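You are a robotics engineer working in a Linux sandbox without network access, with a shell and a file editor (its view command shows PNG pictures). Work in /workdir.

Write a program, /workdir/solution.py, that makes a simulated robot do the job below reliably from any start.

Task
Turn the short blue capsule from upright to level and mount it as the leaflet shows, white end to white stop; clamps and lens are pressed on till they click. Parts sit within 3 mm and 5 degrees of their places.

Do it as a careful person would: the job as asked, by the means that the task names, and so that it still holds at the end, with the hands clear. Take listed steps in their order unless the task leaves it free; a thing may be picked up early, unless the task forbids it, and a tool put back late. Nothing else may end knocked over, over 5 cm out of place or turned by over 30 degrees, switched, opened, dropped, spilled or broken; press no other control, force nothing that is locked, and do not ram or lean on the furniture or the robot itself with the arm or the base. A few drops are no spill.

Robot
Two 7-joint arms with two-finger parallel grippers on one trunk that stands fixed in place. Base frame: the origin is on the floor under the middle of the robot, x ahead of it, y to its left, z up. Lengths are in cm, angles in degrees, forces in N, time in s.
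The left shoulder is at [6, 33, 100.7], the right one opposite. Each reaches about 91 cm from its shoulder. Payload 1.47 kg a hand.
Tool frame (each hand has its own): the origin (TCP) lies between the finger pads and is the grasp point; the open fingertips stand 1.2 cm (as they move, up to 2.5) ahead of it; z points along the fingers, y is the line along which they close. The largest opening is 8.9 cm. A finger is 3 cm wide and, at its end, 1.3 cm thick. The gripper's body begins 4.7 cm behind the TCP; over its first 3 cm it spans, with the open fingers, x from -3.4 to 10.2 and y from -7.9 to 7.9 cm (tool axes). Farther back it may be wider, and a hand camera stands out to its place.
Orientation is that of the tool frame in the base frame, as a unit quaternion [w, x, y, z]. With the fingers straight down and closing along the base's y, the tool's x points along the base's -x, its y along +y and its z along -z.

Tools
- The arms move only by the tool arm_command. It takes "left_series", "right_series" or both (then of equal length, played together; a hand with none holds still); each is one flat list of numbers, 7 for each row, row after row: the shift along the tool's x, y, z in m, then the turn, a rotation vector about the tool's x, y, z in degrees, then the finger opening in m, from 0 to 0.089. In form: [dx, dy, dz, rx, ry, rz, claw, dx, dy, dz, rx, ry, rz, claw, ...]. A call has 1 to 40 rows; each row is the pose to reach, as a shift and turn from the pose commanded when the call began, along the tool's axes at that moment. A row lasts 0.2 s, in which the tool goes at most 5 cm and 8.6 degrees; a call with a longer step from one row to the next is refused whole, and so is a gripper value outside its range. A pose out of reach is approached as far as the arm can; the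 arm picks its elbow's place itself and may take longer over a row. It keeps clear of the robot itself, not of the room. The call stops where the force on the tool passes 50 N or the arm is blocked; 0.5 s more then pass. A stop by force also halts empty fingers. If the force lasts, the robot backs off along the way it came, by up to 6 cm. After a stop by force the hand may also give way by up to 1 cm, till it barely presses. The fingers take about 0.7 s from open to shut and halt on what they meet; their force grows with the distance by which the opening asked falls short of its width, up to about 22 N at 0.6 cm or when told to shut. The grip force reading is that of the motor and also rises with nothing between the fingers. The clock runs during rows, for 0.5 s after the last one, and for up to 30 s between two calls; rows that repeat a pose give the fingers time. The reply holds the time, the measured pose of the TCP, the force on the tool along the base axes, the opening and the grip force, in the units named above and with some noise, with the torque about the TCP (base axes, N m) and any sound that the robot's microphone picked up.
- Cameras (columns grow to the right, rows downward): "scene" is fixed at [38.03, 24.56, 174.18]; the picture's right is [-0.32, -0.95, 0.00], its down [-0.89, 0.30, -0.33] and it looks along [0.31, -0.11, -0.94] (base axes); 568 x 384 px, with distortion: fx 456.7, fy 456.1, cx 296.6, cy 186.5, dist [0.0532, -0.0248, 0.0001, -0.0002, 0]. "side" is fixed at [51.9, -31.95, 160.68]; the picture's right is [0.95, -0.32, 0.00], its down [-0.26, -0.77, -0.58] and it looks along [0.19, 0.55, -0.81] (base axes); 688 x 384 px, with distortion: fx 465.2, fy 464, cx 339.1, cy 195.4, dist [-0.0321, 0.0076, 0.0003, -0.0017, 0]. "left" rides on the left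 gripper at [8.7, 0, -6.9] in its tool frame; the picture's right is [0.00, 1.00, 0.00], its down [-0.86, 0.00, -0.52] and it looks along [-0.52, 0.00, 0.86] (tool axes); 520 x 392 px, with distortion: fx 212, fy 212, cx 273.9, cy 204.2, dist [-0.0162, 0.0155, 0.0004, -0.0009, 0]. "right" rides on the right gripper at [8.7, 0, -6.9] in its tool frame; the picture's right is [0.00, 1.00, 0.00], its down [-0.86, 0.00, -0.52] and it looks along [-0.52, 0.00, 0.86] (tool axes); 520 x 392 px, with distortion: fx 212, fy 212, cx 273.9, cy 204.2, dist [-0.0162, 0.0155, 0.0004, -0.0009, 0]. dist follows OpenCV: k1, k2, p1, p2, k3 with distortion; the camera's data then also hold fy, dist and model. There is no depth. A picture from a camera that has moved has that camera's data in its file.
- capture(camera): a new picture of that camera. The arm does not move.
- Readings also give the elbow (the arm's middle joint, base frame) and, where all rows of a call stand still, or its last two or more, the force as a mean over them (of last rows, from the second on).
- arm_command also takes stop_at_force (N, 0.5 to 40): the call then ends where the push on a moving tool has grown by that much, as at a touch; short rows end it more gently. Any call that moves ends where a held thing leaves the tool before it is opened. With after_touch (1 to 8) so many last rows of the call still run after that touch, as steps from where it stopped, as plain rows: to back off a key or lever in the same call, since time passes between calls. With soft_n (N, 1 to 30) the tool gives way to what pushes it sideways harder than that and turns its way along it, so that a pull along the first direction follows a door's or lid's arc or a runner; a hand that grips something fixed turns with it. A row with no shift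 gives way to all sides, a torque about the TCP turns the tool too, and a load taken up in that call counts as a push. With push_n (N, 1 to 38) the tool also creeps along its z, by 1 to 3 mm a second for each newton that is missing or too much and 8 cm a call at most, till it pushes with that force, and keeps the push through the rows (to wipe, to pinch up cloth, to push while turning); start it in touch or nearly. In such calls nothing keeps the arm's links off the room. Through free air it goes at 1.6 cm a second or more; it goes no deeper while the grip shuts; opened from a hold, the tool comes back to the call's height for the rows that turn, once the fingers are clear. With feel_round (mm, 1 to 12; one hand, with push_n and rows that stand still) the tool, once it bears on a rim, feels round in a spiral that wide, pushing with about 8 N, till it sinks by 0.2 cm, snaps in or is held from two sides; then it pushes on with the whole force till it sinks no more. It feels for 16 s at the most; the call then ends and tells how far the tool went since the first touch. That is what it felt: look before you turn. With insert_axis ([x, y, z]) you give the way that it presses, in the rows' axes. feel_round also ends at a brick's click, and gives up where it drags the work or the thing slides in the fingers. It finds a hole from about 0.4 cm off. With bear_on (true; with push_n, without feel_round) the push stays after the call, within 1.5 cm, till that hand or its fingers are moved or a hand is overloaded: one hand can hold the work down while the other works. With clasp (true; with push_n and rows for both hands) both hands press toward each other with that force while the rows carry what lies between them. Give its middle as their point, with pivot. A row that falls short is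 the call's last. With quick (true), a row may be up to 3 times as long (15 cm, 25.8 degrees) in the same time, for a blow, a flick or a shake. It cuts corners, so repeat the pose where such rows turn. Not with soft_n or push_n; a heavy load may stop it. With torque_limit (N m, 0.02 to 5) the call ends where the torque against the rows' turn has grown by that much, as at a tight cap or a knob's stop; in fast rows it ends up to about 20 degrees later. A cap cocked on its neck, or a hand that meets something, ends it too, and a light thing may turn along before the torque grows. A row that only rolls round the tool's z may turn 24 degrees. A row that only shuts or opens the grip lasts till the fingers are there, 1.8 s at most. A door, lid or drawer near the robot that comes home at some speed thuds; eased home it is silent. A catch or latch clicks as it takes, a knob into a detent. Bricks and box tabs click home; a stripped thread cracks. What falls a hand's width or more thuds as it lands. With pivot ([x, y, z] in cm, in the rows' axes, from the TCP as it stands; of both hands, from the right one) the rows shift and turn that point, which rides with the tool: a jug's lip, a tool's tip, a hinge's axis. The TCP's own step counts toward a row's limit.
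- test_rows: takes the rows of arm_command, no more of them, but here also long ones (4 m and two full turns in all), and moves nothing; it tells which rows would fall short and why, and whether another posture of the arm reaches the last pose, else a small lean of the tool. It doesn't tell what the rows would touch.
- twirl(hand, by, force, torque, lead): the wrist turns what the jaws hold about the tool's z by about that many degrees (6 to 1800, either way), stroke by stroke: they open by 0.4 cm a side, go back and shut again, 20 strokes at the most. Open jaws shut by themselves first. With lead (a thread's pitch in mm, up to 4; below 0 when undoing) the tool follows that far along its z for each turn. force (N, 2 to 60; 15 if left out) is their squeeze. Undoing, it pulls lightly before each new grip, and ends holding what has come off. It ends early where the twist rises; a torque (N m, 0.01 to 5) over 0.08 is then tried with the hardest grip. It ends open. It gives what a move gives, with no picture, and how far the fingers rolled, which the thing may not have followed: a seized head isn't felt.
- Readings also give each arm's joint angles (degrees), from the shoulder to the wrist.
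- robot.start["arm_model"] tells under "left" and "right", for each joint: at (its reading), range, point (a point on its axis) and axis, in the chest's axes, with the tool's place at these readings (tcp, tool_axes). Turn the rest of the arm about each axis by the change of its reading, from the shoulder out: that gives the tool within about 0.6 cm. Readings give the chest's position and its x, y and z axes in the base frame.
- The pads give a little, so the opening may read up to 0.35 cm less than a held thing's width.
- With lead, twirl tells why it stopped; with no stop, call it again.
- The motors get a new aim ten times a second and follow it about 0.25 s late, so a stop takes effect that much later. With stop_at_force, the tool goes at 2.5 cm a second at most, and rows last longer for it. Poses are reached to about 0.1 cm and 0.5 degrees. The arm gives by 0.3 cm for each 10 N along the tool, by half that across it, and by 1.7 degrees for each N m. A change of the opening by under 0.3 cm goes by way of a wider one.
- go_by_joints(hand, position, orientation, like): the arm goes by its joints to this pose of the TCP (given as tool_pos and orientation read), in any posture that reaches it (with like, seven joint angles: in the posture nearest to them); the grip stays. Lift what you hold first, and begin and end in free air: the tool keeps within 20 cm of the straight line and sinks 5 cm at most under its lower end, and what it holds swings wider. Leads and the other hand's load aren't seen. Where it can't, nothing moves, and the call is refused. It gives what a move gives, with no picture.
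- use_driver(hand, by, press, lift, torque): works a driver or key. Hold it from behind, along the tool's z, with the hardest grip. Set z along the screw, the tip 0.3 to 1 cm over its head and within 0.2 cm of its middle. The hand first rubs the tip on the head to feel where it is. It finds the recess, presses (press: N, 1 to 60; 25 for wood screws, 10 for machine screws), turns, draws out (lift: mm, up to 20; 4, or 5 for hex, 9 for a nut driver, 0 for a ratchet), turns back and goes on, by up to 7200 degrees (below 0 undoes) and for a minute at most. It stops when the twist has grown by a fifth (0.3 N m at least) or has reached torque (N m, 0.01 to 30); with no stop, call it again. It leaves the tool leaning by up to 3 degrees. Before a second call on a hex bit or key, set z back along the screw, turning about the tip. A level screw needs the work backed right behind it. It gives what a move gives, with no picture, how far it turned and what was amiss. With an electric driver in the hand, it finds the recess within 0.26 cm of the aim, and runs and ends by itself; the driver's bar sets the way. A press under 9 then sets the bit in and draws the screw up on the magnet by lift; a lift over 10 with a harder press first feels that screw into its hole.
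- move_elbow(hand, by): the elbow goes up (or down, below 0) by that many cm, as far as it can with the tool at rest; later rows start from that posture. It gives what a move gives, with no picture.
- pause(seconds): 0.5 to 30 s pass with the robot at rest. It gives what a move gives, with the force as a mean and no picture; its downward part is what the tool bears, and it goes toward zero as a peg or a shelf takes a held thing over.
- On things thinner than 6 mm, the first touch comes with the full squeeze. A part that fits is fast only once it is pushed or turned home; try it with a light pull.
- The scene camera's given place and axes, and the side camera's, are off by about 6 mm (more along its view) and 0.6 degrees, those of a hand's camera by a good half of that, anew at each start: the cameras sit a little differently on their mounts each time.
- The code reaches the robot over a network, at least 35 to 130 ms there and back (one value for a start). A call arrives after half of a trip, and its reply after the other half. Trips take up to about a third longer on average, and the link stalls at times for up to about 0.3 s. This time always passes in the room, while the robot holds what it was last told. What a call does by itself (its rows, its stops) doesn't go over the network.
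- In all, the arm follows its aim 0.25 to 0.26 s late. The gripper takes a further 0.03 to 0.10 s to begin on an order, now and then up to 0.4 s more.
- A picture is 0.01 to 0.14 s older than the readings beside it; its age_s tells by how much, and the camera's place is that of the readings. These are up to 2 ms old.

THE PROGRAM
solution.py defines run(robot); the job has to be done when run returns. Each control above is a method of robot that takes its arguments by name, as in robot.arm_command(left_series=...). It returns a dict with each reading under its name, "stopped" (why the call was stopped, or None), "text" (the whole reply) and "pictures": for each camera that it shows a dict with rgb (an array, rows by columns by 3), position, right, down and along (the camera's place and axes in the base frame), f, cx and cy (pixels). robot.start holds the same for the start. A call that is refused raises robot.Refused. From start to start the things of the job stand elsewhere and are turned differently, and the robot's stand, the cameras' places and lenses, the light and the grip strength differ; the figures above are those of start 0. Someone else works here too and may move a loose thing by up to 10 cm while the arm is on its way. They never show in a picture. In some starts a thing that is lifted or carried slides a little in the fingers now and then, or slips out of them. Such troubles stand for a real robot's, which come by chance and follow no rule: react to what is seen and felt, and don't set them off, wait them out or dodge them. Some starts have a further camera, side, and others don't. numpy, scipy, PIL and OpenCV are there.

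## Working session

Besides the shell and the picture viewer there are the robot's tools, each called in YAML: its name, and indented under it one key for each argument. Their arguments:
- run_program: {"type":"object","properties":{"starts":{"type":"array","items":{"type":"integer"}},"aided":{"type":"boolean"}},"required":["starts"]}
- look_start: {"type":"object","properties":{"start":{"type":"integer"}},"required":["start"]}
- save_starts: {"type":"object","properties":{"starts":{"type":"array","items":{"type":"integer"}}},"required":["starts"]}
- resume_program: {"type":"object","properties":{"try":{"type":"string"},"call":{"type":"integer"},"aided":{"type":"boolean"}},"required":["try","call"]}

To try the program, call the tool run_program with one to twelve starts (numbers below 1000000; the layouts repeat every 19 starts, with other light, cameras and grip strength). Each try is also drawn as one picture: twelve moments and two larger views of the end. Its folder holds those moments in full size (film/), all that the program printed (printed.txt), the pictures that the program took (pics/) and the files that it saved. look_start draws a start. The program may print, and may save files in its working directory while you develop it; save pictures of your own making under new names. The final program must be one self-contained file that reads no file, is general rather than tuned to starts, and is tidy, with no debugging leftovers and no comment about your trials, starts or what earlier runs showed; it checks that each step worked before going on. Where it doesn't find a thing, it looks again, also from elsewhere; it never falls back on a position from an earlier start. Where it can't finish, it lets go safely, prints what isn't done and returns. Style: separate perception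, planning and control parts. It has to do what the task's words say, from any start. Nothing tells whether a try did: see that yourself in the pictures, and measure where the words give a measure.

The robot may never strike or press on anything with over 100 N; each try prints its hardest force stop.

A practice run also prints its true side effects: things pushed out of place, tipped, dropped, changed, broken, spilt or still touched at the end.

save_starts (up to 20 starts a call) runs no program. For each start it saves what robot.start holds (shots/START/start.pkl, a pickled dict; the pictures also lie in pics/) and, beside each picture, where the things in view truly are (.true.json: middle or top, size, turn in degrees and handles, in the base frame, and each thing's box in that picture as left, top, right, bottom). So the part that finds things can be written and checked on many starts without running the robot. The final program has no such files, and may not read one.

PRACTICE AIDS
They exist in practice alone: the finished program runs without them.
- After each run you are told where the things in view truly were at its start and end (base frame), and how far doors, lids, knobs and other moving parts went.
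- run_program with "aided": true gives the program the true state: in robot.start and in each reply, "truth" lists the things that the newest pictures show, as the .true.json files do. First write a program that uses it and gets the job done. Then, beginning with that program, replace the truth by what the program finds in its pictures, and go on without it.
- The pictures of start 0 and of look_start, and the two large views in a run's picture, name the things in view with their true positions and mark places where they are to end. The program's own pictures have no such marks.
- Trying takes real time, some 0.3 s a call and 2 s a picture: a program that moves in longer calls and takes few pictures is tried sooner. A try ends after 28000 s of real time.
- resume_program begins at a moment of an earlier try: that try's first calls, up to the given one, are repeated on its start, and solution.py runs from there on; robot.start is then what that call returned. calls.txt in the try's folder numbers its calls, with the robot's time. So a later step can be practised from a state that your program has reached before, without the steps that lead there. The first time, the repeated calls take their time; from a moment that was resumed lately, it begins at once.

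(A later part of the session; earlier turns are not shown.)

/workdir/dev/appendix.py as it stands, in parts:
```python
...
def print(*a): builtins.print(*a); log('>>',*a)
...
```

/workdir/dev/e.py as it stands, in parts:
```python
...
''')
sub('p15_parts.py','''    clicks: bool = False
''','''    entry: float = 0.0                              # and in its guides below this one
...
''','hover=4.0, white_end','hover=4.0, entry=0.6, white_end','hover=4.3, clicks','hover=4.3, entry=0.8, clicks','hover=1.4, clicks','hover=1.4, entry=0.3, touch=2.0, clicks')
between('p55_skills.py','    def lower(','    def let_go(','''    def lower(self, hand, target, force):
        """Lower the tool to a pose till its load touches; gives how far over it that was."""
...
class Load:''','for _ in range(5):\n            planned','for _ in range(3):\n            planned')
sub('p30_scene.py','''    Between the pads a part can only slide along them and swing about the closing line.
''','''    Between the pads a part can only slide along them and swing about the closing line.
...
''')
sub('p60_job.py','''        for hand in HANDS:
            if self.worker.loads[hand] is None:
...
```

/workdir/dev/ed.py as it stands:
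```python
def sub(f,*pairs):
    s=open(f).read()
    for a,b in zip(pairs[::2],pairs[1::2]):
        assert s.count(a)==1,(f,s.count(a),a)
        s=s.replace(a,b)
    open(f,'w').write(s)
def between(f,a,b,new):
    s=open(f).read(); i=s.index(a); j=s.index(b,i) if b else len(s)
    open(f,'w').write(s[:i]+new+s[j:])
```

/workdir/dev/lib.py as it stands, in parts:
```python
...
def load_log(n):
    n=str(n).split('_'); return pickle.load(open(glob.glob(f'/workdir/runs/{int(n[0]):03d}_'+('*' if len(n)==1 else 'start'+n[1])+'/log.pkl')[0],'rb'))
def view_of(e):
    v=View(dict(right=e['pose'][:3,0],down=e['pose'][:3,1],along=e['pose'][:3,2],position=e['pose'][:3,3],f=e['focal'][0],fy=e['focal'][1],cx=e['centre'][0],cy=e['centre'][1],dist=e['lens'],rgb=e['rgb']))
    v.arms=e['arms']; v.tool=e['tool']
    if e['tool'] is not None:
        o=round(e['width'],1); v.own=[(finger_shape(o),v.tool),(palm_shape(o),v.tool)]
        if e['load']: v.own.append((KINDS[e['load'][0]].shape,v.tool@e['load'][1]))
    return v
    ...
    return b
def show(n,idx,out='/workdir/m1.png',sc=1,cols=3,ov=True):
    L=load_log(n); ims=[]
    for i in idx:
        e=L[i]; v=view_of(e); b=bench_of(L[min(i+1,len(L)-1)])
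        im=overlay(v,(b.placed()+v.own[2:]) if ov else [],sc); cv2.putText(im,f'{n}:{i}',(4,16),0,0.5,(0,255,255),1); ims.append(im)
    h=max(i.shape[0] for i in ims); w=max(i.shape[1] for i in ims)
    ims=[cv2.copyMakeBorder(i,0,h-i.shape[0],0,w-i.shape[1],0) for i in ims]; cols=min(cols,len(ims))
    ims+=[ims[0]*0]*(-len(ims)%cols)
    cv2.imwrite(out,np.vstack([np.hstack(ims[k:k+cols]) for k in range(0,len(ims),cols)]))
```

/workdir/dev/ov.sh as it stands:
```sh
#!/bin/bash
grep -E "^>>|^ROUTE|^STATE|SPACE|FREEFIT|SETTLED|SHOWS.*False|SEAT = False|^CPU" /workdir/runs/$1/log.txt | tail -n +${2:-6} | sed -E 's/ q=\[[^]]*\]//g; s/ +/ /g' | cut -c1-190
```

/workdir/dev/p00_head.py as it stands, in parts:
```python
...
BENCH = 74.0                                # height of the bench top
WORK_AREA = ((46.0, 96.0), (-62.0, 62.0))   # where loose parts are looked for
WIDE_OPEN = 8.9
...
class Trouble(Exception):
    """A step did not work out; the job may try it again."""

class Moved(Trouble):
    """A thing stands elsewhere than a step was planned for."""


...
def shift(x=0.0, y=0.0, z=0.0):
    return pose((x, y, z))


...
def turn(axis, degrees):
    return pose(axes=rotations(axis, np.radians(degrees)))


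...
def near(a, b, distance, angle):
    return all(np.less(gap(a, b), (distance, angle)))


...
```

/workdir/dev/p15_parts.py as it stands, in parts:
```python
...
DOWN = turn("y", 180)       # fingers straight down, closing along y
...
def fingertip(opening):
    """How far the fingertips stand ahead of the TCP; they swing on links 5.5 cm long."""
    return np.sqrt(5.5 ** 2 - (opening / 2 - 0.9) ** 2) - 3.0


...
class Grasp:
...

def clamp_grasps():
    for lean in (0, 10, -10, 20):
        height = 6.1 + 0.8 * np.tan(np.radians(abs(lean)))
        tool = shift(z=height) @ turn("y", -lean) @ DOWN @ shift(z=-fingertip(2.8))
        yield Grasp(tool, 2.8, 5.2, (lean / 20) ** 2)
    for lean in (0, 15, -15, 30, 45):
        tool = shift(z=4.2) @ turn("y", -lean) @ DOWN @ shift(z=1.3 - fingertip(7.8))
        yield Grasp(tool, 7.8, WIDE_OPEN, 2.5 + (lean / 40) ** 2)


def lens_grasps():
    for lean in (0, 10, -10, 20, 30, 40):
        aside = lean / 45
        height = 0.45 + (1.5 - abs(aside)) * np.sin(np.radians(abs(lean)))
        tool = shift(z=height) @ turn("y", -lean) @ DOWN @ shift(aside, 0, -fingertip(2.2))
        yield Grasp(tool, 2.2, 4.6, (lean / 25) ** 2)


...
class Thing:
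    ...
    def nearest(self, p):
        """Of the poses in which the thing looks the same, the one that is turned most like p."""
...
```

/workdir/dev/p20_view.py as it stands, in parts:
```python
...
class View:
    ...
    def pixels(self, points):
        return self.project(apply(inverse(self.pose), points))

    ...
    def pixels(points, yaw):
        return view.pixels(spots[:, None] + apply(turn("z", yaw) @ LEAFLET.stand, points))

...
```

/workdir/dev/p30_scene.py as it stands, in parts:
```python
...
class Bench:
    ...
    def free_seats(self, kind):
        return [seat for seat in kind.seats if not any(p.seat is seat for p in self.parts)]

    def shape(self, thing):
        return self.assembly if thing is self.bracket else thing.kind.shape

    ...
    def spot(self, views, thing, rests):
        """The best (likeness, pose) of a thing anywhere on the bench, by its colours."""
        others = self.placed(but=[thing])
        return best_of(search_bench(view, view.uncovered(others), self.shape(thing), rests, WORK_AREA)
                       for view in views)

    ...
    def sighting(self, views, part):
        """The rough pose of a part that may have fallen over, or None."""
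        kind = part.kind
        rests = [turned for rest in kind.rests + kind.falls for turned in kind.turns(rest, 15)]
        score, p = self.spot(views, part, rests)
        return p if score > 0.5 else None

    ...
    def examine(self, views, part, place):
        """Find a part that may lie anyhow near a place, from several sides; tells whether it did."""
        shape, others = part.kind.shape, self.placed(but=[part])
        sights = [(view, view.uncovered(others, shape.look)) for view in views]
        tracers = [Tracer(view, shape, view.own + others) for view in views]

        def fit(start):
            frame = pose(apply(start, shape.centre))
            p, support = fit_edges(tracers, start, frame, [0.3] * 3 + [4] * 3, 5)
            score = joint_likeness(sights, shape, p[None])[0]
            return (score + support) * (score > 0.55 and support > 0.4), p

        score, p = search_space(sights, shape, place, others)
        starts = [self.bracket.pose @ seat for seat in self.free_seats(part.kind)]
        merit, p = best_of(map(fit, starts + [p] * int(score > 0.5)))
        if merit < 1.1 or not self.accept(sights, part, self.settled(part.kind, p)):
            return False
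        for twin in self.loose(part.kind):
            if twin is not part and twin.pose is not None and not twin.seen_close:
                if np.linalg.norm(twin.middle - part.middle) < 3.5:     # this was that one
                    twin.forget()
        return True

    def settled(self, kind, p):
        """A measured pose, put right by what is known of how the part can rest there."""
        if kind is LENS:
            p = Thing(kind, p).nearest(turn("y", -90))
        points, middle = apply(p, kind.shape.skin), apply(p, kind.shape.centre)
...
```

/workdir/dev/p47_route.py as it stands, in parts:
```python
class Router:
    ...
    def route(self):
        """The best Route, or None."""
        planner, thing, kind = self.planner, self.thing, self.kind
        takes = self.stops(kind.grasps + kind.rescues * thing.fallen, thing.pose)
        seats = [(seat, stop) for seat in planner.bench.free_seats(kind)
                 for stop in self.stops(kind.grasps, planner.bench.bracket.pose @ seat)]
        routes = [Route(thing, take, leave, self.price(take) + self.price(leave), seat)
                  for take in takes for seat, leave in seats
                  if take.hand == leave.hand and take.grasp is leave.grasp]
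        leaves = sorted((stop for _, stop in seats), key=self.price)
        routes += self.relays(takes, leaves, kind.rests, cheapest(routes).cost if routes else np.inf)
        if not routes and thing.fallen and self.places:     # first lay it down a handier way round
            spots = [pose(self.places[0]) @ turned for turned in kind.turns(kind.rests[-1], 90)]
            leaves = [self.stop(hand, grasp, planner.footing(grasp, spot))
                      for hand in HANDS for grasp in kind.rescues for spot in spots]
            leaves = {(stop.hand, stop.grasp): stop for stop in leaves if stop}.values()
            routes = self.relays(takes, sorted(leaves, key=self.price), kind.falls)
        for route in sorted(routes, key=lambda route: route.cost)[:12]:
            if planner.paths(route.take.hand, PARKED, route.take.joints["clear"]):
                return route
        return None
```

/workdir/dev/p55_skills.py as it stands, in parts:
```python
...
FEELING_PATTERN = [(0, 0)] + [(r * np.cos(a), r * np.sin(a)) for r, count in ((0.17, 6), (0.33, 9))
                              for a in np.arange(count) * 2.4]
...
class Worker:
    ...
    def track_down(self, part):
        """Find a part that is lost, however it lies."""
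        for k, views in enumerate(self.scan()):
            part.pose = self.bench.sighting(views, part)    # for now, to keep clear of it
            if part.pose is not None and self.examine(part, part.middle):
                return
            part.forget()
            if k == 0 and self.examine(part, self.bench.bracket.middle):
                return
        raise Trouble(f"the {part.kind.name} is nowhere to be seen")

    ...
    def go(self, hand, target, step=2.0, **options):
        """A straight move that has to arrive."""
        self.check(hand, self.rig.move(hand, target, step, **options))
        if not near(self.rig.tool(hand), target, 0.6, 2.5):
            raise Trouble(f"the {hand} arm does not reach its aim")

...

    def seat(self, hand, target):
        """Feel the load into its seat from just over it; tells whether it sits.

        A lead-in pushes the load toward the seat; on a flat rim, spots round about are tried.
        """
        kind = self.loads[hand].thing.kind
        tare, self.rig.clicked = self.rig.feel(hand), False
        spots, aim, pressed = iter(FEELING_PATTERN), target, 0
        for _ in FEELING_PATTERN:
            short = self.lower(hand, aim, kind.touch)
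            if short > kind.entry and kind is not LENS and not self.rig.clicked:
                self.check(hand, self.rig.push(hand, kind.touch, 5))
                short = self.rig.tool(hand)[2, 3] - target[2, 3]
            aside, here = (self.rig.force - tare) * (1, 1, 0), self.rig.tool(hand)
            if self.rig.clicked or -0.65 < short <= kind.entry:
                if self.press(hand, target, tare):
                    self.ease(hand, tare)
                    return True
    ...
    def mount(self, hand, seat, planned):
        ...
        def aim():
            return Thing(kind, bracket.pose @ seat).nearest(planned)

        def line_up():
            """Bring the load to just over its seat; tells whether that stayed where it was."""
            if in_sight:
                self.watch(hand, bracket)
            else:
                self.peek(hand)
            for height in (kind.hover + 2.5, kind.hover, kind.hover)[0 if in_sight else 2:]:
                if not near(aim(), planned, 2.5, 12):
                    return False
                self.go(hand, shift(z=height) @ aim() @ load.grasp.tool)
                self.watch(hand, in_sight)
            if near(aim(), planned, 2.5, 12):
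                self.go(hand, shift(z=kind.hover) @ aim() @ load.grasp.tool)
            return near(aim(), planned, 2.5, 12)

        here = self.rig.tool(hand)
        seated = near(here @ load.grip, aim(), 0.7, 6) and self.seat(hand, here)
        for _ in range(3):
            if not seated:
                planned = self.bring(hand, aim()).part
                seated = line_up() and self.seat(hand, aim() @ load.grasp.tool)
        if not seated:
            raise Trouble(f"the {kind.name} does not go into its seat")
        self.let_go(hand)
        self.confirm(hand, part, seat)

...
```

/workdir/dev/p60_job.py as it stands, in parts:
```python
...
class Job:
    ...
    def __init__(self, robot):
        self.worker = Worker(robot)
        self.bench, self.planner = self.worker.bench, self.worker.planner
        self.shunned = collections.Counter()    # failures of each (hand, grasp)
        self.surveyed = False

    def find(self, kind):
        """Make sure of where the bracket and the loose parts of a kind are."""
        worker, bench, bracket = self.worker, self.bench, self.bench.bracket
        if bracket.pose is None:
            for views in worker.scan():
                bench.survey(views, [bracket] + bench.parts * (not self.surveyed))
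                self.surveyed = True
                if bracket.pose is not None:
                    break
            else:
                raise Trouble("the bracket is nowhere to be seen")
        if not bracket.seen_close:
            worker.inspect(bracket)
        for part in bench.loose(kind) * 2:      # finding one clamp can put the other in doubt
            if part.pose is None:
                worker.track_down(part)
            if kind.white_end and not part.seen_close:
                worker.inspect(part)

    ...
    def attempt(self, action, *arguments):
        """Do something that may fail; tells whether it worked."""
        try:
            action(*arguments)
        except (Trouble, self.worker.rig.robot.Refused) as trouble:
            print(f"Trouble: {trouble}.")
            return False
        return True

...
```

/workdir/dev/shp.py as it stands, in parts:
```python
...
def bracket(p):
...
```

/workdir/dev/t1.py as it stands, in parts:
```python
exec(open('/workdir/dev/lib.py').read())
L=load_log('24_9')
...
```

```bash
cd /workdir/dev; python - <<'E'
exec(open('ed.py').read())
sub('p00_head.py','WORK_AREA = ((46.0, 96.0), (-62.0, 62.0))','WORK_AREA = ((49.0, 94.0), (-52.0, 52.0))',
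'''class Moved(Trouble):''','''class Lost(Trouble):
    """A thing does not show from anywhere."""


class Moved(Trouble):''')
between('p15_parts.py','def clamp_grasps():','def lens_grasps','''def clamp_grasps():
    """Deep across both legs, where it can slide a little and stay held; or by the block."""
    for lean in (0, 10, -10, 20, 30, 45):
        depth = (1.3 - 1.5 * np.sin(np.radians(abs(lean)))) / np.cos(np.radians(lean))
        tool = shift(z=3.6) @ turn("y", -lean) @ DOWN @ shift(z=depth - fingertip(7.8))
        yield Grasp(tool, 7.8, WIDE_OPEN, (lean / 25) ** 2)
    for lean in (0, 10, -10, 20):
        height = 6.1 + 0.8 * np.tan(np.radians(abs(lean)))
        tool = shift(z=height) @ turn("y", -lean) @ DOWN @ shift(z=-fingertip(2.8))
        yield Grasp(tool, 2.8, 5.2, 8 + (lean / 20) ** 2)


''')
sub('p15_parts.py','height = 0.45 + (1.5','height = 0.35 + (1.5')
sub('p30_scene.py','''        score, p = self.spot(views, part, rests)
        return p if score > 0.5 else None''','''        score, p = self.spot(views, part, rests)
        return p if score > 0.65 else None''',
'''    def shape(self, thing):''','''    def seats_for(self, part):
        """The free seats of a part's kind; or just the one that it has dropped into."""
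        seats = self.free_seats(part.kind)
        poses = [self.bracket.pose @ seat for seat in seats]
        return [seat for seat, p in zip(seats, poses) if near(part.nearest(p), p, 1, 10)] or seats

    def shape(self, thing):''')
sub('p47_route.py','planner.bench.free_seats(kind)','planner.bench.seats_for(thing)')
sub('p55_skills.py','raise Trouble(f"the {part.kind.name} is nowhere to be seen")','raise Lost(f"the {part.kind.name} is nowhere to be seen")',
'''    def seat(self, hand, target):''','''    def seat(self, hand, target, tries):''',
'''        for _ in FEELING_PATTERN:
''','''        for _ in range(tries):
''','''self.go(hand, shift(z=height) @ aim() @ load.grasp.tool)
''','''self.go(hand, shift(z=height) @ aim() @ load.grasp.tool, 0.5, stop_at_force=6)
''','''and self.seat(hand, here)
        for _ in range(3):''','''and self.seat(hand, here, 1)
        for tries in (3, 7, len(FEELING_PATTERN)):''','self.seat(hand, aim() @ load.grasp.tool)','self.seat(hand, aim() @ load.grasp.tool, tries)')
sub('p60_job.py','raise Trouble("the bracket is nowhere to be seen")','raise Lost("the bracket is nowhere to be seen")',
'''        self.surveyed = False
''','''        self.surveyed = False
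        self.searches = 0       # of the whole bench, in vain
''','''            print(f"Trouble: {trouble}.")
''','''            print(f"Trouble: {trouble}.")
            self.searches += isinstance(trouble, Lost)
''','''                return True
        return False

    def run''','''                return True
            if self.searches == 3:
                break
        return False

    def run''')
E
./build.sh
```

```text
2219 lines
```

run_program:
  starts: [9,11,4,2]
  aided: true

```text
start 9: the program ran to its end; ended at 923 s after 456 calls; force stops 0; side effects: none; picture: runs/025_start9/film.png
truly, at the start (base frame, cm): capsule bracket middle [73.0, -11.8, 76.6], turned 27.0 degrees; short blue capsule middle [62.2, -27.2, 82.5], turned -159.0 degrees; black strap clamp middle [68.6, 26.3, 77.5], turned -81.0 degrees; black strap clamp middle [60.9, 17.3, 77.5], turned -55.0 degrees; orange lens middle [68.4, 3.3, 75.1], turned 84.0 degrees
truly, at the end (base frame, cm): capsule bracket middle [73.1, -11.9, 76.6], turned 27.0 degrees; short blue capsule middle [73.1, -11.9, 78.5], turned 27.0 degrees; black strap clamp middle [77.2, -9.8, 78.4], turned -153.0 degrees; black strap clamp middle [69.0, -13.9, 78.4], turned -153.0 degrees; orange lens middle [73.1, -11.9, 81.5], turned -34.0 degrees
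Trouble: the right arm has no free path.
Trouble: the lens slipped out of the fingers.
Trouble: the lens is not where the grasp was planned.
Trouble: the lens can't be put there as it is held.
Trouble: the lens is not where the grasp was planned.
Trouble: the lens slipped out of the fingers.
Trouble: no way leads from the lens to its seat.
solution.py:2156: RuntimeWarning: invalid value encountered in arccos
  if true_pose(t) is None: return f"ERRC {m-t['centre']} tilt {np.degrees(np.arccos(p[2,2])):.0f} vs {t['tilt']} yaw {np.degrees(np.arctan2(p[1,0],p[0,0])):.0f} vs {t['yaw']} z{t['centre'][2]}"
Trouble: the lens is not where the grasp was planned.
Done: capsule, both clamps and lens are mounted.

start 11: the program ran to its end; ended at 708 s after 263 calls; force stops 0; side effects: none; picture: runs/025_start11/film.png
truly, at the start (base frame, cm): capsule bracket middle [68.6, 14.5, 76.6], turned -17.0 degrees; short blue capsule middle [73.2, -23.6, 82.5], turned 142.0 degrees; black strap clamp middle [64.8, 32.0, 77.5], turned -103.0 degrees; black strap clamp middle [62.0, 26.7, 77.5], turned -71.0 degrees; orange lens middle [79.1, -0.6, 75.1], turned -2.0 degrees
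truly, at the end (base frame, cm): capsule bracket middle [68.6, 14.5, 76.6], turned -17.0 degrees; short blue capsule middle [64.7, 6.5, 76.6], turned -11.0 degrees; black strap clamp middle [64.8, 32.0, 77.5], turned -103.0 degrees; black strap clamp middle [62.0, 26.7, 77.5], turned -71.0 degrees; orange lens middle [79.1, -0.6, 75.1], turned -2.0 degrees
Trouble: the capsule slipped out of the fingers.
Trouble: no way leads from the capsule to its seat.
Trouble: no way leads from the capsule to its seat.
Trouble: no way leads from the capsule to its seat.
Trouble: no way leads from the capsule to its seat.
Trouble: no way leads from the capsule to its seat.
Trouble: no way leads from the capsule to its seat.
Trouble: no way leads from the capsule to its seat.
Trouble: no way leads from the capsule to its seat.
Trouble: no way leads from the capsule to its seat.
Trouble: no way leads from the capsule to its seat.
Trouble: no way leads from the capsule to its seat.
Trouble: no way leads from the capsule to its seat.
Not mounted: capsule, clamp, clamp, lens

start 4: the program ran to its end; ended at 432 s after 225 calls; force stops 0; side effects: none; picture: runs/025_start4/film.png
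truly, at the start (base frame, cm): capsule bracket middle [67.5, -8.0, 76.6], turned -101.0 degrees; short blue capsule middle [62.5, -39.1, 82.5], turned -168.0 degrees; black strap clamp middle [64.5, 18.0, 77.5], turned -117.0 degrees; black strap clamp middle [67.4, 6.4, 77.5], turned -97.0 degrees; orange lens middle [67.4, 25.2, 75.1], turned 38.0 degrees
truly, at the end (base frame, cm): capsule bracket middle [67.4, -8.0, 76.6], turned -101.0 degrees; short blue capsule middle [67.4, -7.9, 78.5], turned -101.0 degrees; black strap clamp middle [66.5, -12.5, 78.4], turned -101.0 degrees; black strap clamp middle [68.2, -3.4, 78.4], turned -101.0 degrees; orange lens middle [67.4, -7.9, 81.5], turned -26.0 degrees
Trouble: the capsule slipped out of the fingers.
Done: capsule, both clamps and lens are mounted.

start 2: the program ran to its end; ended at 299 s after 162 calls; force stops 0; side effects: none; picture: runs/025_start2/film.png
truly, at the start (base frame, cm): capsule bracket middle [63.2, 2.2, 76.6], turned 81.0 degrees; short blue capsule middle [61.8, -14.0, 82.5], turned -166.0 degrees; black strap clamp middle [62.7, 36.5, 77.5], turned -85.0 degrees; black strap clamp middle [56.4, 29.6, 77.5], turned -95.0 degrees; orange lens middle [60.6, 21.7, 75.1], turned -4.0 degrees
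truly, at the end (base frame, cm): capsule bracket middle [63.3, 2.2, 76.6], turned 81.0 degrees; short blue capsule middle [63.3, 2.1, 78.5], turned 81.0 degrees; black strap clamp middle [62.6, -2.4, 78.4], turned -99.0 degrees; black strap clamp middle [64.1, 6.7, 78.4], turned -99.0 degrees; orange lens middle [63.3, 2.1, 81.5], turned -144.0 degrees
Done: capsule, both clamps and lens are mounted.
```

```bash
cd /workdir/dev; ./ov.sh 025_start9 6; echo; ./ov.sh 025_start11 6 | head -20; echo; ./ov.sh 025_start4 6; grep -h "grip clamp" ../runs/025_start{9,4,2}/log.txt | cut -c1-130
```

```text
STATE leaflet [ 99.4 -18.9 87.3] 0 -98.0
ROUTE capsule right g15 c=6.4 at [ 62.23 -27.03 82.48] up[1. 0. 0.] -> right g15 c=1.4 at [ 72.96 -12.01 78.08] up[0. 0. 1.] SEAT 2.4s
>> Trouble: the right arm has no free path.
ROUTE capsule right g41 c=0.3 at [ 62.23 -27.03 82.48] up[1. 0. 0.] -> right g41 c=1.0 at [ 59.83 -33. 76.22] up[0. 0. 1.] DOWN 2.6s
STATE capsule [ 63. -26.9 82.6] 84 21.0
STATE capsule [ 59.9 -32.8 76.6] 0 90.0
ROUTE capsule right g9 c=0.0 at [ 59.88 -32.81 76.22] up[0. 0. 1.] -> right g9 c=0.0 at [ 72.96 -12.01 78.08] up[0. 0. 1.] SEAT 2.5s
STATE measure [105. -47.1 77.3] 1 -65.0
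STATE capsule [ 72.9 -11.8 78.5] 0 27.0
ROUTE clamp left g0 c=0.0 at [61.42 17.79 74. ] up[0. 0. 1.] -> left g0 c=0.0 at [58.31 0. 74. ] up[0. 0. 1.] DOWN 4.1s
STATE clamp [58.3 0.1 77.5] 0 0.0
ROUTE clamp right g0 c=0.0 at [58.31 0. 74. ] up[0. 0. 1.] -> right g0 c=0.2 at [ 68.79 -13.83 74.85] up[0. 0. 1.] SEAT 3.2s
STATE clamp [ 68.9 -13.8 78.4] 0 -153.0
ROUTE clamp left g0 c=0.0 at [68.51 26.22 74. ] up[0. 0. 1.] -> left g0 c=0.0 at [58.31 0. 74. ] up[0. 0. 1.] DOWN 1.6s
ROUTE clamp right g2 c=0.0 at [58.31 0. 74. ] up[0. 0. 1.] -> right g2 c=2.0 at [77.04 -9.71 74.85] up[0. 0. 1.] SEAT 1.7s
STATE clamp [77.3 -9.7 78.4] 0 -153.0
ROUTE lens right g2 c=0.6 at [68.38 3.22 74. ] up[0. 0. 1.] -> right g2 c=0.2 at [ 73.06 -11.66 80.42] up[0. 0. 1.] SEAT 6.3s
>> Trouble: the lens slipped out of the fingers.
 SPACE lens 0.95 [68.15 4.09 75.73] ERR [ 0.7 0.09 1.73 -162.47 0.97 74.25] tilt0 8.4s
 FREEFIT 0.15 ERR [ -2.48 -15.83 6.46 -1.16 0.53 0.01] tilt0
 FREEFIT 0.67 ERR [ 0.53 0.05 1.42 -163.36 0.74 73.02] tilt0
 SETTLED lens [68.19 4.2 75.1 ] [ 1. -0. 0.] ERR [ 0.81 0.03 1.1 -1.84 -89.99 -1.84] tilt0
ROUTE lens right g17 c=0.1 at [68.19 4.2 75.1 ] up[ 1. -0. 0.] -> right g17 c=0.2 at [58.47 0. 75.1 ] up[1. 0. 0.] DOWN 9.1s
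STATE lens [57.3 0. 75.1] 0 -6.0
ROUTE lens left g14 c=0.7 at [58.47 0. 75.1 ] up[1. 0. 0.] -> left g14 c=1.5 at [57.37 0. 74.89] up[0. 0. 1.] DOWN 7.2s
>> Trouble: the lens is not where the grasp was planned.
ROUTE lens left g4 c=0.7 at [56.67 -1.04 75.1 ] up[-1. -0. 0.] -> left g4 c=0.7 at [57.37 0. 74.51] up[0. 0. 1.] DOWN 7.1s
>> Trouble: the lens can't be put there as it is held.
ROUTE lens right g14 c=0.6 at [58.32 -0.55 75.1 ] up[1. 0. 0.] -> right g14 c=1.6 at [57.37 0. 74.89] up[0. 0. 1.] DOWN 7.9s
>> Trouble: the lens is not where the grasp was planned.
ROUTE lens left g14 c=0.6 at [56.31 -0.74 75.1 ] up[1. 0. 0.] -> left g14 c=1.5 at [57.37 0. 74.89] up[0. 0. 1.] DOWN 7.7s
STATE lens [79.6 -1. 75.1] 90 -37.0
>> Trouble: the lens slipped out of the fingers.
 SPACE lens 0.99 [79.73 -1.54 75.99] ERRC [-0.06 0.05 -0.01] tilt 146 vs 90 yaw -111 vs -37.0 z75.1 8.2s
 FREEFIT 0.46 ERRC [ -6.51 -10.36 6.2 ] tilt 2 vs 90 yaw 26 vs -37.0 z75.1
 FREEFIT 0.54 ERRC [ 0.04 0.22 -0.21] tilt 146 vs 90 yaw -110 vs -37.0 z75.1
 SETTLED lens [79.64 -0.78 76.2 ] [-0. -0. -1.] ERRC [0.04 0.22 0. ] tilt 180 vs 90 yaw -48 vs -37.0 z75.1
>> Trouble: no way leads from the lens to its seat.
 SPACE lens 0.99 [78.99 -0.42 75.96] ERRC [0.05 0.14 0.1 ] tilt 134 vs 90 yaw 152 vs -37.0 z75.1 7.5s
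 FREEFIT 0.52 ERRC [ -6.62 -10.3 6.3 ] tilt 1 vs 90 yaw 26 vs -37.0 z75.1
 FREEFIT 0.63 ERRC [ 0.2 0.08 -0.09] tilt 134 vs 90 yaw 152 vs -37.0 z75.1
 SETTLED lens [78.88 -0.33 75.1 ] [ 1. -0. 0.] ERRC [0.2 0.08 0. ] tilt 90 vs 90 yaw 137 vs -37.0 z75.1
ROUTE lens left g24 c=0.1 at [78.88 -0.33 75.1 ] up[ 1. -0. 0.] -> left g24 c=0.1 at [57.92 0.95 75.1 ] up[1. 0. 0.] DOWN 10.3s
STATE lens [57.6 0.2 75.1] 90 61.0
ROUTE lens left g16 c=0.1 at [57.92 0.95 75.1 ] up[1. 0. 0.] -> left g16 c=1.5 at [57.37 0. 74.89] up[0. 0. 1.] DOWN 7.9s
>> Trouble: the lens is not where the grasp was planned.
ROUTE lens right g14 c=0.6 at [58.38 -0.68 75.1 ] up[1. 0. 0.] -> right g14 c=1.6 at [57.37 0. 74.89] up[0. 0. 1.] DOWN 7.5s
STATE lens [56.9 0.6 75.1] 0 140.0
ROUTE lens right g1 c=0.6 at [57.37 0. 74. ] up[0. 0. 1.] -> right g1 c=0.2 at [ 72.99 -11.66 80.42] up[0. 0. 1.] SEAT 6.5s
STATE lens [ 73.1 -11.9 81.5] 0 -34.0
>> Done: capsule, both clamps and lens are mounted.
CPU 246.413707576

STATE leaflet [100.2 -4.5 87.3] 0 -75.0
ROUTE capsule right g17 c=0.7 at [ 73.3 -24.02 82.48] up[1. 0. 0.] -> right g17 c=0.0 at [59.83 -6. 76.22] up[0. 0. 1.] DOWN 2.6s
STATE measure [105. -37.1 77.3] 1 -65.0
STATE capsule [54.5 -6. 76.6] 0 0.0
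ROUTE capsule left g15 c=0.0 at [54.34 -5.97 76.22] up[0. 0. 1.] -> left g15 c=0.0 at [68.59 14.68 78.08] up[0. 0. 1.] SEAT 3.1s
STATE capsule [64.7 6.5 76.6] 0 -11.0
>> Trouble: the capsule slipped out of the fingers.
 SPACE capsule 1.05 [64.69 6.41 76.23] ERR [ 0.01 -0.09 0.03 -3.84 -0.44 -0.91] tilt0 13.1s
 FREEFIT 0.12 ERR [ 2.21 8.73 1.46 0.79 -1.16 -7.04] tilt0
 FREEFIT 0.67 ERR [-0.06 -0.03 -0.1 -4.81 -0.5 -0.46] tilt0
 SETTLED capsule [64.64 6.52 76.22] [0. 0. 1.] ERR [-0.06 0. 0.02 0. -0. -0.46] tilt0
>> Trouble: no way leads from the capsule to its seat.
 SPACE capsule 1.04 [64.76 6.38 76.07] ERR [ 0.08 -0.1 -0.13 -2.91 0.18 -0.92] tilt0 10.5s
 FREEFIT 0.12 ERR [ 2.32 8.69 1.45 1.24 -1.51 -7.02] tilt0
 FREEFIT 0.71 ERR [ 0.06 -0.09 -0.17 -4.96 0.02 -0.69] tilt0
 SETTLED capsule [64.75 6.44 76.22] [-0. -0. 1.] ERR [ 0.06 -0.05 0.02 0. -0. -0.69] tilt0
>> Trouble: no way leads from the capsule to its seat.
 SPACE capsule 1.04 [64.81 6.52 76.22] ERR [ 0.1 0.04 0.02 1.29 0.37 -0.89] tilt0 10.7s
 FREEFIT 0.12 ERR [ 2.23 8.71 1.53 3.11 -0.06 -6.26] tilt0
 FREEFIT 0.74 ERR [ 0.04 -0.03 -0.17 -1.17 -0.54 -0.49] tilt0

STATE leaflet [94.8 0.8 87.3] 0 -85.0
ROUTE capsule right g31 c=1.5 at [ 62.78 -39. 82.48] up[1. 0. 0.] -> right g31 c=0.1 at [67.55 -8.07 78.08] up[0. 0. 1.] SEAT 2.0s
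STATE capsule [ 62.8 -39.1 84.3] 90 -21.0
STATE capsule [ 75.1 -31.5 89.5] 72 141.0
STATE capsule [68.3 -7.3 77.2] 141 165.0
>> Trouble: the capsule slipped out of the fingers.
 SPACE capsule 0.97 [68.06 -7.58 77.66] ERRC [-0.16 -0.02 0.16] tilt 138 vs 141 yaw 164 vs 165.0 z77.2 16.3s
 FREEFIT 0.10 ERRC [-1.17 -0.64 1.44] tilt 6 vs 141 yaw -99 vs 165.0 z77.2
 FREEFIT 0.81 ERRC [-0.21 -0.07 0.17] tilt 138 vs 141 yaw 164 vs 165.0 z77.2
 SETTLED capsule [68.02 -7.61 77.47] [-0. 0.63 -0.78] ERRC [-0.21 -0.07 -0.04] tilt 141 vs 141 yaw 164 vs 165.0 z77.2
ROUTE capsule right g155 c=0.6 at [68.02 -7.61 77.47] up[-0. 0.6 -0.8] -> right g155 c=1.7 at [ 60.03 -32.65 82.48] up[1. 0. 0.] DOWN 3.0s
STATE capsule [ 59.9 -32.9 82.5] 90 -125.0
ROUTE capsule right g30 c=0.5 at [ 59.88 -32.54 82.48] up[1. 0. 0.] -> right g30 c=0.1 at [67.35 -7.98 78.08] up[0. 0. 1.] SEAT 2.0s
STATE capsule [67.6 -8.1 78.5] 0 -101.0
ROUTE clamp right g4 c=0.3 at [65.24 19.1 74. ] up[0. 0. 1.] -> right g4 c=0.3 at [ 66.47 -12.42 74.85] up[0. 0. 1.] SEAT 4.8s
STATE clamp [ 66.6 -12.5 78.4] 0 -101.0
ROUTE clamp left g3 c=0.0 at [68.19 7.3 74. ] up[0. 0. 1.] -> left g3 c=1.3 at [68.54 -3.28 74.85] up[0. 0. 1.] SEAT 1.6s
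STATE clamp [68.2 -3.5 78.4] 0 -101.0
ROUTE lens left g2 c=0.6 at [68.53 26.31 74. ] up[0. 0. 1.] -> left g2 c=0.9 at [67.26 -8.02 80.42] up[0. 0. 1.] SEAT 5.1s
STATE lens [67.4 -7.9 81.5] 0 -26.0
>> Done: capsule, both clamps and lens are mounted.
CPU 110.4434488
    grip clamp d [-0.01  0.    0.28 -0.03  0.37  0.08] 0.82 ERR [ 0.04 -0.01 -0.11 -0.07  0.37 -0.36] tilt0 0.1s
    grip clamp d [ 0. -0. -0.  0.  0.  0.] 0.76 ERR [ 0.11 -0.03 -0.22  0.03 -0.07 -0.08] tilt0 0.1s
    grip clamp d [ 0.06  0.    0.01  0.17 -0.18  0.07] 0.80 ERR [ 0.07 -0.09 -0.01 -0.18 -0.18 -0.19] tilt0 0.2s
    grip clamp d [-0.  0. -0.  0.  0.  0.] 0.90 ERR [ 0.16 -0.01 -0.03 -0.01 -0.09 -0.61] tilt0 0.2s
    grip clamp d [-0.  0. -0.  0.  0.  0.] 0.91 ERR [ 0.02 -0.08 -0.11 -0.01 -0.09 -0.61] tilt0 0.2s
    grip clamp d [-0.  0. -0.  0.  0.  0.] 0.85 ERR [ 0.02 -0.02 -0.07 -0.01 -0.09 -0.61] tilt0 0.2s
    grip clamp d [-0.  0. -0.  0.  0.  0.] 0.84 ERR [ 0.04 -0.02 -0.14 -0.01 -0.09 -0.61] tilt0 0.2s
    grip clamp d [-0.03 -0.    0.09 -0.42  0.85  0.26] 0.68 ERR [ 0.14  0.08 -0.13  0.43  0.85 -0.18] tilt1 0.2s
    grip clamp d [-0. -0. -0.  0.  0.  0.] 0.77 ERR [-0.01  0.04 -0.05 -0.04  0.23 -0.15] tilt1 0.2s
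    grip clamp d [-0.04  0.01  0.35  0.31  1.19  0.08] 0.85 ERR [ 0.    0.04 -0.17 -0.22  1.19 -0.26] tilt0 0.2s
    grip clamp d [-0. -0.  0.  0.  0.  0.] 0.90 ERR [ 0.15  0.06 -0.23  0.16  0.17 -0.75] tilt1 0.2s
    grip clamp d [-0. -0.  0.  0.  0.  0.] 0.77 ERR [ 0.12 -0.06 -0.12  0.16  0.17 -0.75] tilt1 0.2s
    grip clamp d [-0. -0.  0.  0.  0.  0.] 0.73 ERR [-0.    0.02  0.01  0.16  0.17 -0.75] tilt1 0.2s
    grip clamp d [-0. -0.  0.  0.  0.  0.] 0.72 ERR [ 0.13  0.11 -0.15  0.16  0.17 -0.75] tilt1 0.2s
    grip clamp d [ 0.22  0.01  0.16  0.2  -2.1   0.12] 0.73 ERR [ 0.17  0.02 -0.05  0.05 -2.1  -0.11] tilt2 0.2s
    grip clamp d [-0.  0. -0.  0.  0.  0.] 0.78 ERR [ 0.12 -0.   -0.16 -0.2  -0.03 -0.67] tilt0 0.2s
    grip clamp d [-0.  0. -0.  0.  0.  0.] 0.80 ERR [ 0.26 -0.03 -0.14 -0.1   0.14 -0.14] tilt0 0.2s
    grip clamp d [-0.  0. -0.  0.  0.  0.] 0.76 ERR [ 0.08 -0.02 -0.03 -0.1   0.14 -0.14] tilt0 0.2s
    grip clamp d [-0.  0. -0.  0.  0.  0.] 0.76 ERR [ 0.13  0.05  0.1  -0.1   0.14 -0.14] tilt0 0.2s
    grip clamp d [0.15 0.01 0.18 0.07 0.33 0.12] 0.68 ERR [ 0.16  0.   -0.01 -0.2   0.33 -0.58] tilt0 0.2s
    grip clamp d [0. 0. 0. 0. 0. 0.] 0.68 ERR [ 0.08  0.01 -0.08  0.19  0.05 -0.07] tilt0 0.2s
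    grip clamp d [0. 0. 0. 0. 0. 0.] 0.70 ERR [ 0.18  0.   -0.22  0.09  0.23 -0.58] tilt0 0.2s
    grip clamp d [0. 0. 0. 0. 0. 0.] 0.73 ERR [-0.    0.05 -0.14  0.09  0.23 -0.58] tilt0 0.2s
    grip clamp d [0. 0. 0. 0. 0. 0.] 0.72 ERR [ 0.07 -0.16 -0.14  0.09  0.23 -0.58] tilt0 0.2s
    grip clamp d [-0.11  0.01  0.16  0.23  0.18 -0.06] 0.82 ERR [ 0.01 -0.03 -0.1  -0.39  0.18 -0.32] tilt0 0.2s
    grip clamp d [-0.  0.  0.  0.  0.  0.] 0.82 ERR [ 0.02  0.14 -0.18  0.12 -0.12 -0.76] tilt0 0.2s
    grip clamp d [-0.  0.  0.  0.  0.  0.] 0.82 ERR [ 0.12  0.02 -0.17  0.12 -0.12 -0.76] tilt0 0.2s
    grip clamp d [-0.  0.  0.  0.  0.  0.] 0.82 ERR [ 0.1   0.1  -0.13  0.12 -0.12 -0.76] tilt0 0.2s
    grip clamp d [-0.  0.  0.  0.  0.  0.] 0.78 ERR [ 0.13  0.1  -0.22  0.12 -0.12 -0.76] tilt0 0.2s
    grip clamp d [ 0.05  0.01  0.18  0.19  0.61 -0.07] 0.82 ERR [-0.04  0.02 -0.03 -0.2   0.61 -0.61] tilt0 0.2s
    grip clamp d [-0. -0. -0.  0.  0.  0.] 0.84 ERR [ 0.08  0.02 -0.18  0.1  -0.1  -0.59] tilt1 0.2s
    grip clamp d [-0. -0. -0.  0.  0.  0.] 0.74 ERR [-0.04  0.04 -0.08  0.1  -0.1  -0.59] tilt1 0.2s
    grip clamp d [-0. -0. -0.  0.  0.  0.] 0.83 ERR [ 0.15 -0.08 -0.07  0.1  -0.1  -0.59] tilt1 0.2s
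    grip clamp d [-0. -0. -0.  0.  0.  0.] 0.82 ERR [ 0.05  0.02 -0.16  0.1  -0.1  -0.59] tilt1 0.2s
```

```bash
cd /workdir/dev; grep -nE "^  look|SPACE|^>>|^== (take|examine|set_down)" ../runs/025_start9/log.txt | awk -F: '{print $2 $3}' | cut -c1-40 | tr -s ' ' | tr '\n' ';' | sed 's/ look //g; s/ [0-9.]*s ;/;/g' | cut -c1-3000
```

```text
0 scene;1 side;2 right 1.0s [ 0.19 0.43 -0.72 ;3 left 1.0s [-0.04 0.34 0.74 0;4 right 1.0s [ 0.18 0.43 -0.73 ;5 right;== take;>> Trouble the right arm has no free pat;== take;6 right;7 right;8 right;9 right;== set_down;10 right;11 right;12 right;== take;13 right;14 right;15 right;16 right;17 right;18 right;19 right;== take;20 left 0.9s [-0.04 0.35 0.74 ;21 left;22 left;== set_down;23 left;24 left;== take;25 right;26 right;27 right;28 right;29 right;30 right;31 right;32 right;33 right;== take;34 left;35 left;36 left;== set_down;37 left;38 left;== take;39 right;40 right;41 right;42 right;43 right;44 right;45 right;46 right;47 right;== take;48 right;49 right;50 right;>> Trouble the lens slipped out of the f;51 scene;52 side;== examine;53 left;54 left;55 left; SPACE lens 0.95 [68.15 4.09 75.73] ;== take;56 right;57 right;58 right;== set_down;59 right;60 right;== take;61 left;>> Trouble the lens is not where the gra;== take;62 left;63 left;64 left;65 left;== set_down;66 left;67 left;>> Trouble the lens can't be put there a;== set_down;68 left;== take;69 right;>> Trouble the lens is not where the gra;== take;70 left;71 left;72 left;== set_down;73 left;>> Trouble the lens slipped out of the f;74 scene;75 side;== examine;76 right;77 right;78 right; SPACE lens 0.99 [79.73 -1.54 75.99] ;>> Trouble no way leads from the lens to;79 scene;80 side;== examine;81 right;82 right;83 right; SPACE lens 0.99 [78.99 -0.42 75.96] ;== take;84 left;85 left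;86 left;== set_down;87 left;88 left;== take;89 left;>> Trouble the lens is not where the gra;== take;90 right;91 right;92 right;== set_down;93 right;94 right;== take;95 right;96 right;97 right;98 right;99 right;100 right;101 right;102 right;103 right;>> Done capsule, both clamps and lens ar;
```

```bash
cd /workdir/dev; cat > t2.py <<'E'
exec(open('/workdir/dev/lib.py').read())
L=load_log(sys.argv[1]); ims=[]
for i in map(int,sys.argv[2:]):
    v=view_of(L[i]); t=[t for t in L[i]['truth'] if 'lens' in t['name']]
    if not t: continue
    t=t[0]; c=v.pixels(np.array(t['centre'])); d=np.linalg.norm(v.eye-t['centre']); r=212*2.2/d
    M=np.array([[110/r,0,110-c[0]*110/r],[0,110/r,110-c[1]*110/r]])
    im=cv2.warpAffine(v.rgb[...,::-1].astype('uint8'),M,(220,220),flags=cv2.INTER_CUBIC)
    cv2.putText(im,f"{i} tilt{t['tilt']} d{d:.0f}",(4,16),0,0.5,(0,0,0),1); ims.append(im)
ims+=[ims[0]*0]*(-len(ims)%6)
cv2.imwrite('/workdir/m1.png',np.vstack([np.hstack(ims[k:k+6]) for k in range(0,len(ims),6)]))
E
python t2.py 25_9 53 54 55 56 57 58 76 77 78 81 82 83 84 85 86 89 90 91
```

```text
(no output)
```

View /workdir/m1.png

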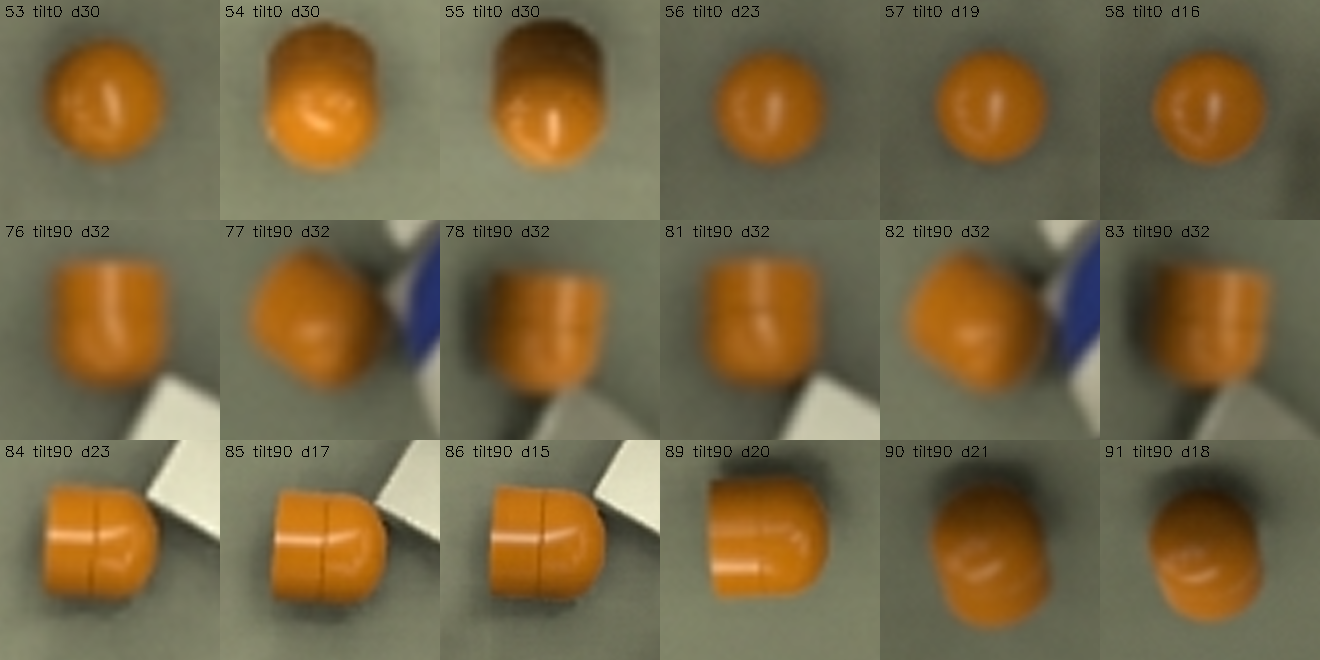

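```bash
cd /workdir/runs/025_start9; grep -n -B8 -A6 "no free path" log.txt | cut -c1-200; grep -B22 -A12 "can't be put" log.txt | cut -c1-200; cat ../02[345]*/log.txt | grep "refine lens" | sed -E 's/.*\] ([01]\.[0-9]+) (ERRC?).*/\1 \2/' | sort | uniq -c | tr '\n' ';'
```

```text
55-   #28 t=75.3 r goj  at [ 60.95 -17.5  101.86] e[-0.09 -0.11 -0.09] F[ 0.  -0.3  0.3] w8.86 q[  24    5   -2  109  -23   50 -121]  
56-   #29 t=77.3 r goj  at [ 55.   -24.11  99.61] e[-0.03 -0.    0.02] F[-0.3  0.  -0.5] w8.86 q[  12  -10    3  132  -24   37 -130]  
57-   #30 t=78.5 r rows3  at [ 54.99 -24.11  99.6 ] e[-0.04 -0.    0.01] F[-0.24  0.05 -0.06] w8.86   
58-  look 5 right 1.0s 
59-    search capsule 1.11 [ 62.51 -27.21  82.48] ERR [ 0.   -0.12  0.11  2.63  0.    0.  ] tilt90 1.4s
60-    refine capsule [ 62.23 -27.03  82.48] d [ 0.    0.27  0.19 -0.  ] 0.95 ERR [0.   0.15 0.31 0.78 0.   0.  ] tilt90
61-ROUTE capsule right g15 c=6.4 q=[-85  71  79 136 150  33 131] at [ 62.23 -27.03  82.48] up[1. 0. 0.] -> right g15 c=1.4 q=[ 18  57  -2  47   2  77 -10] at [ 72.96 -12.01  78.08] up[0. 0. 1.] SEAT 2
62-== take
63:>> Trouble: the right arm has no free path.
64-ROUTE capsule right g41 c=0.3 q=[ -2   5   7 129  24  19 143] at [ 62.23 -27.03  82.48] up[1. 0. 0.] -> right g41 c=1.0 q=[ 26  36  -6  97 -52  82 135] at [ 59.83 -33.    76.22] up[0. 0. 1.] DOWN 2
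65-== take
66-   #32 t=89.6 r goj  at [ 54.7  -25.63 100.44] e[-0.06  0.14 -0.06] F[-0.6  0.2 -0.7] w8.86 q[  2 -12   8 132  -8  37 -38]  
67-   #33 t=92.2 r goj  at [ 54.75 -27.32 101.94] e[ 0.03 -0.09  0.03] F[-0.6 -0.4 -0.1] w8.86 q[ -2 -14   8 132   6  37  54]  
68-   #34 t=94.8 r goj  at [ 55.12 -28.72 103.71] e[ 0.15 -0.03 -0.06] F[ 0.6 -0.4 -0.1] w8.86 q[ -7 -17   9 133  20  37 147]  
69-   #35 t=95.9 r goj  at [ 59.04 -28.28  95.72] e[ 0.08  0.06 -0.05] F[-0.2 -0.2  0.2] w8.86 q[ -5  -3   9 133  24  23 142]  
   #278 t=558.9 l rows1  at [59.59  6.08 87.04] e[-0.03 -0.09  0.06] F[0.04 0.23 0.  ] w4.55   
   #279 t=560.1 l rows3  at [59.59  6.08 87.04] e[-0.03 -0.09  0.06] F[-0.08  0.08 -0.15] w4.55   
  look 62 left 0.0s 
    refine lens [56.88 -1.03 75.1 ] d [0.   0.19 0.09 0.  ] 0.75 ERR [  1.11  -0.     1.1    0.   -90.     0.  ] tilt0
   #281 t=563.1 l rows10 {'stop_at_force': 6} at [59.82  6.28 83.33] e[-0.    0.1  -0.12] F[ 0.1 -0.3 -0.4] w4.55   
  look 63 left 0.0s 
    refine lens [56.89 -0.78 75.1 ] d [ 0.   -0.08  0.23 -0.  ] 0.71 ERR [  0.88  -0.08   1.1    0.   -90.     0.  ] tilt0
   #283 t=566.0 l rows10 {'stop_at_force': 6} at [59.79  6.32 79.92] e[-0.05 -0.11 -0.01] F[ 0.   0.1 -0.4] w4.55   
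  look 64 left 0.0s 
    refine lens [56.88 -0.86 75.1 ] d [ 0.    0.02 -0.08  0.  ] 0.71 ERR [  0.96  -0.06   1.1    0.   -90.     0.  ] tilt0
   #285 t=568.8 l rows9 {'stop_at_force': 6} at [58.93  3.92 78.41] e[ 0.09 -0.02 -0.02] F[-0.2  0.1  0.1] w4.55   
  look 65 left 0.0s 
    refine lens [56.97 -0.94 75.1 ] d [ 0.    0.11 -0.04  0.  ] 0.55 ERR [  1.     0.04   1.1    0.   -90.     0.  ] tilt0
   #287 t=571.5 l rows9 {'stop_at_force': 6} at [57.81  1.42 76.85] e[-0.13 -0.05 -0.08] F[ 0.  -0.2  0.3] w4.55   
   #288 t=572.8 l rows1  at [57.8   1.43 76.84] e[-0.14 -0.04 -0.09] F[ 0.37 -0.21 -0.02] w2.19   
== set_down
   #289 t=576.0 l rows13  at [57.85  1.57 87.54] e[-0.09  0.1   0.18] F[-1.   0.3  0.6] w2.19   
  look 66 left 0.0s 
    grip lens d [-0.64 -0.    0.18  0.   13.24  0.  ] 0.65 ERR [   1.01   -0.08    1.25 -140.44    0.73  111.65] tilt0 1.0s
   #291 t=578.3 l rows3  at [57.99  1.43 87.55] e[ 0.05 -0.04 -0.13] F[-1.2 -0.9  0. ] w2.19   
  look 67 left 0.0s 
    grip lens d [-0. -0.  0.  0.  0.  0.] 0.62 ERR [   1.1     0.1     1.07 -140.54    0.89  111.3 ] tilt0 1.1s
>> Trouble: the lens can't be put there as it is held.
== put_aside
== set_down
   #293 t=581.5 l goj  at [54.61  3.63 95.46] e[ 0.05  0.06 -0.09] F[-0.9  0.1 -0.4] w2.19 q[   6   27    6   97   57   80 -124]  
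   #294 t=583.2 l goj  at [56.42  6.07 84.41] e[-0.03 -0.03 -0.07] F[-0.7 -0.3  0.4] w2.19 q[ 15  25   4 110  41  46 -84]  
   #295 t=584.9 l goj  at [58.49  6.46 82.9 ] e[-0.11 -0.1   0.02] F[1.3 0.7 0. ] w2.19 q[ 28  22   0 122  26  13 -45]  
   #296 t=586.7 l goj  at [56.39  0.45 88.  ] e[-0.02 -0.1   0.06] F[-0.8  0.3  0.6] w2.19 q[ 38  20  -3 134   9 -21  -4]  
   #297 t=587.9 l rows3  at [56.4   0.45 87.99] e[-0.01 -0.1   0.05] F[-0.06  0.07  0.02] w2.19   
  look 68 left 0.0s 
    grip lens d [-0. -0.  0.  0.  0.  0.] 0.65 ERRC [-0.04 -0.11 -0.15] tilt 90 vs 13 yaw -63 vs 75.0 z85.8 1.1s
   #299 t=591.1 l rows7  at [56.34  0.54 79.48] e[-0.07 -0.01  0.04] F[ 0.1 -0.3  0. ] w2.19   
   #300 t=593.7 l rows14 {'stop_at_force': 3} at [56.44  0.47 77.4 ] e[ 0.03 -0.08  0.76] F[-0.7 -0.2  1.6] w2.19  stopped in row 10 (left hand): the force on the tool changed by as much as was asked;
   LOWER = -0.04244211865471925
      1 0.00 ERR;      1 0.50 ERR;      1 0.50 ERRC;      1 0.55 ERR;      1 0.55 ERRC;      1 0.57 ERR;      3 0.58 ERR;      1 0.62 ERRC;      2 0.71 ERR;      1 0.75 ERR;      1 0.81 ERR;      1 0.82 ERRC;      1 0.83 ERR;      1 0.85 ERR;      2 0.90 ERR;      1 0.91 ERRC;      2 0.92 ERR;      1 0.94 ERR;      1 0.94 ERRC;      3 0.96 ERR;      4 0.98 ERR;      1 0.98 ERRC;     33 1.00 ERR;
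```

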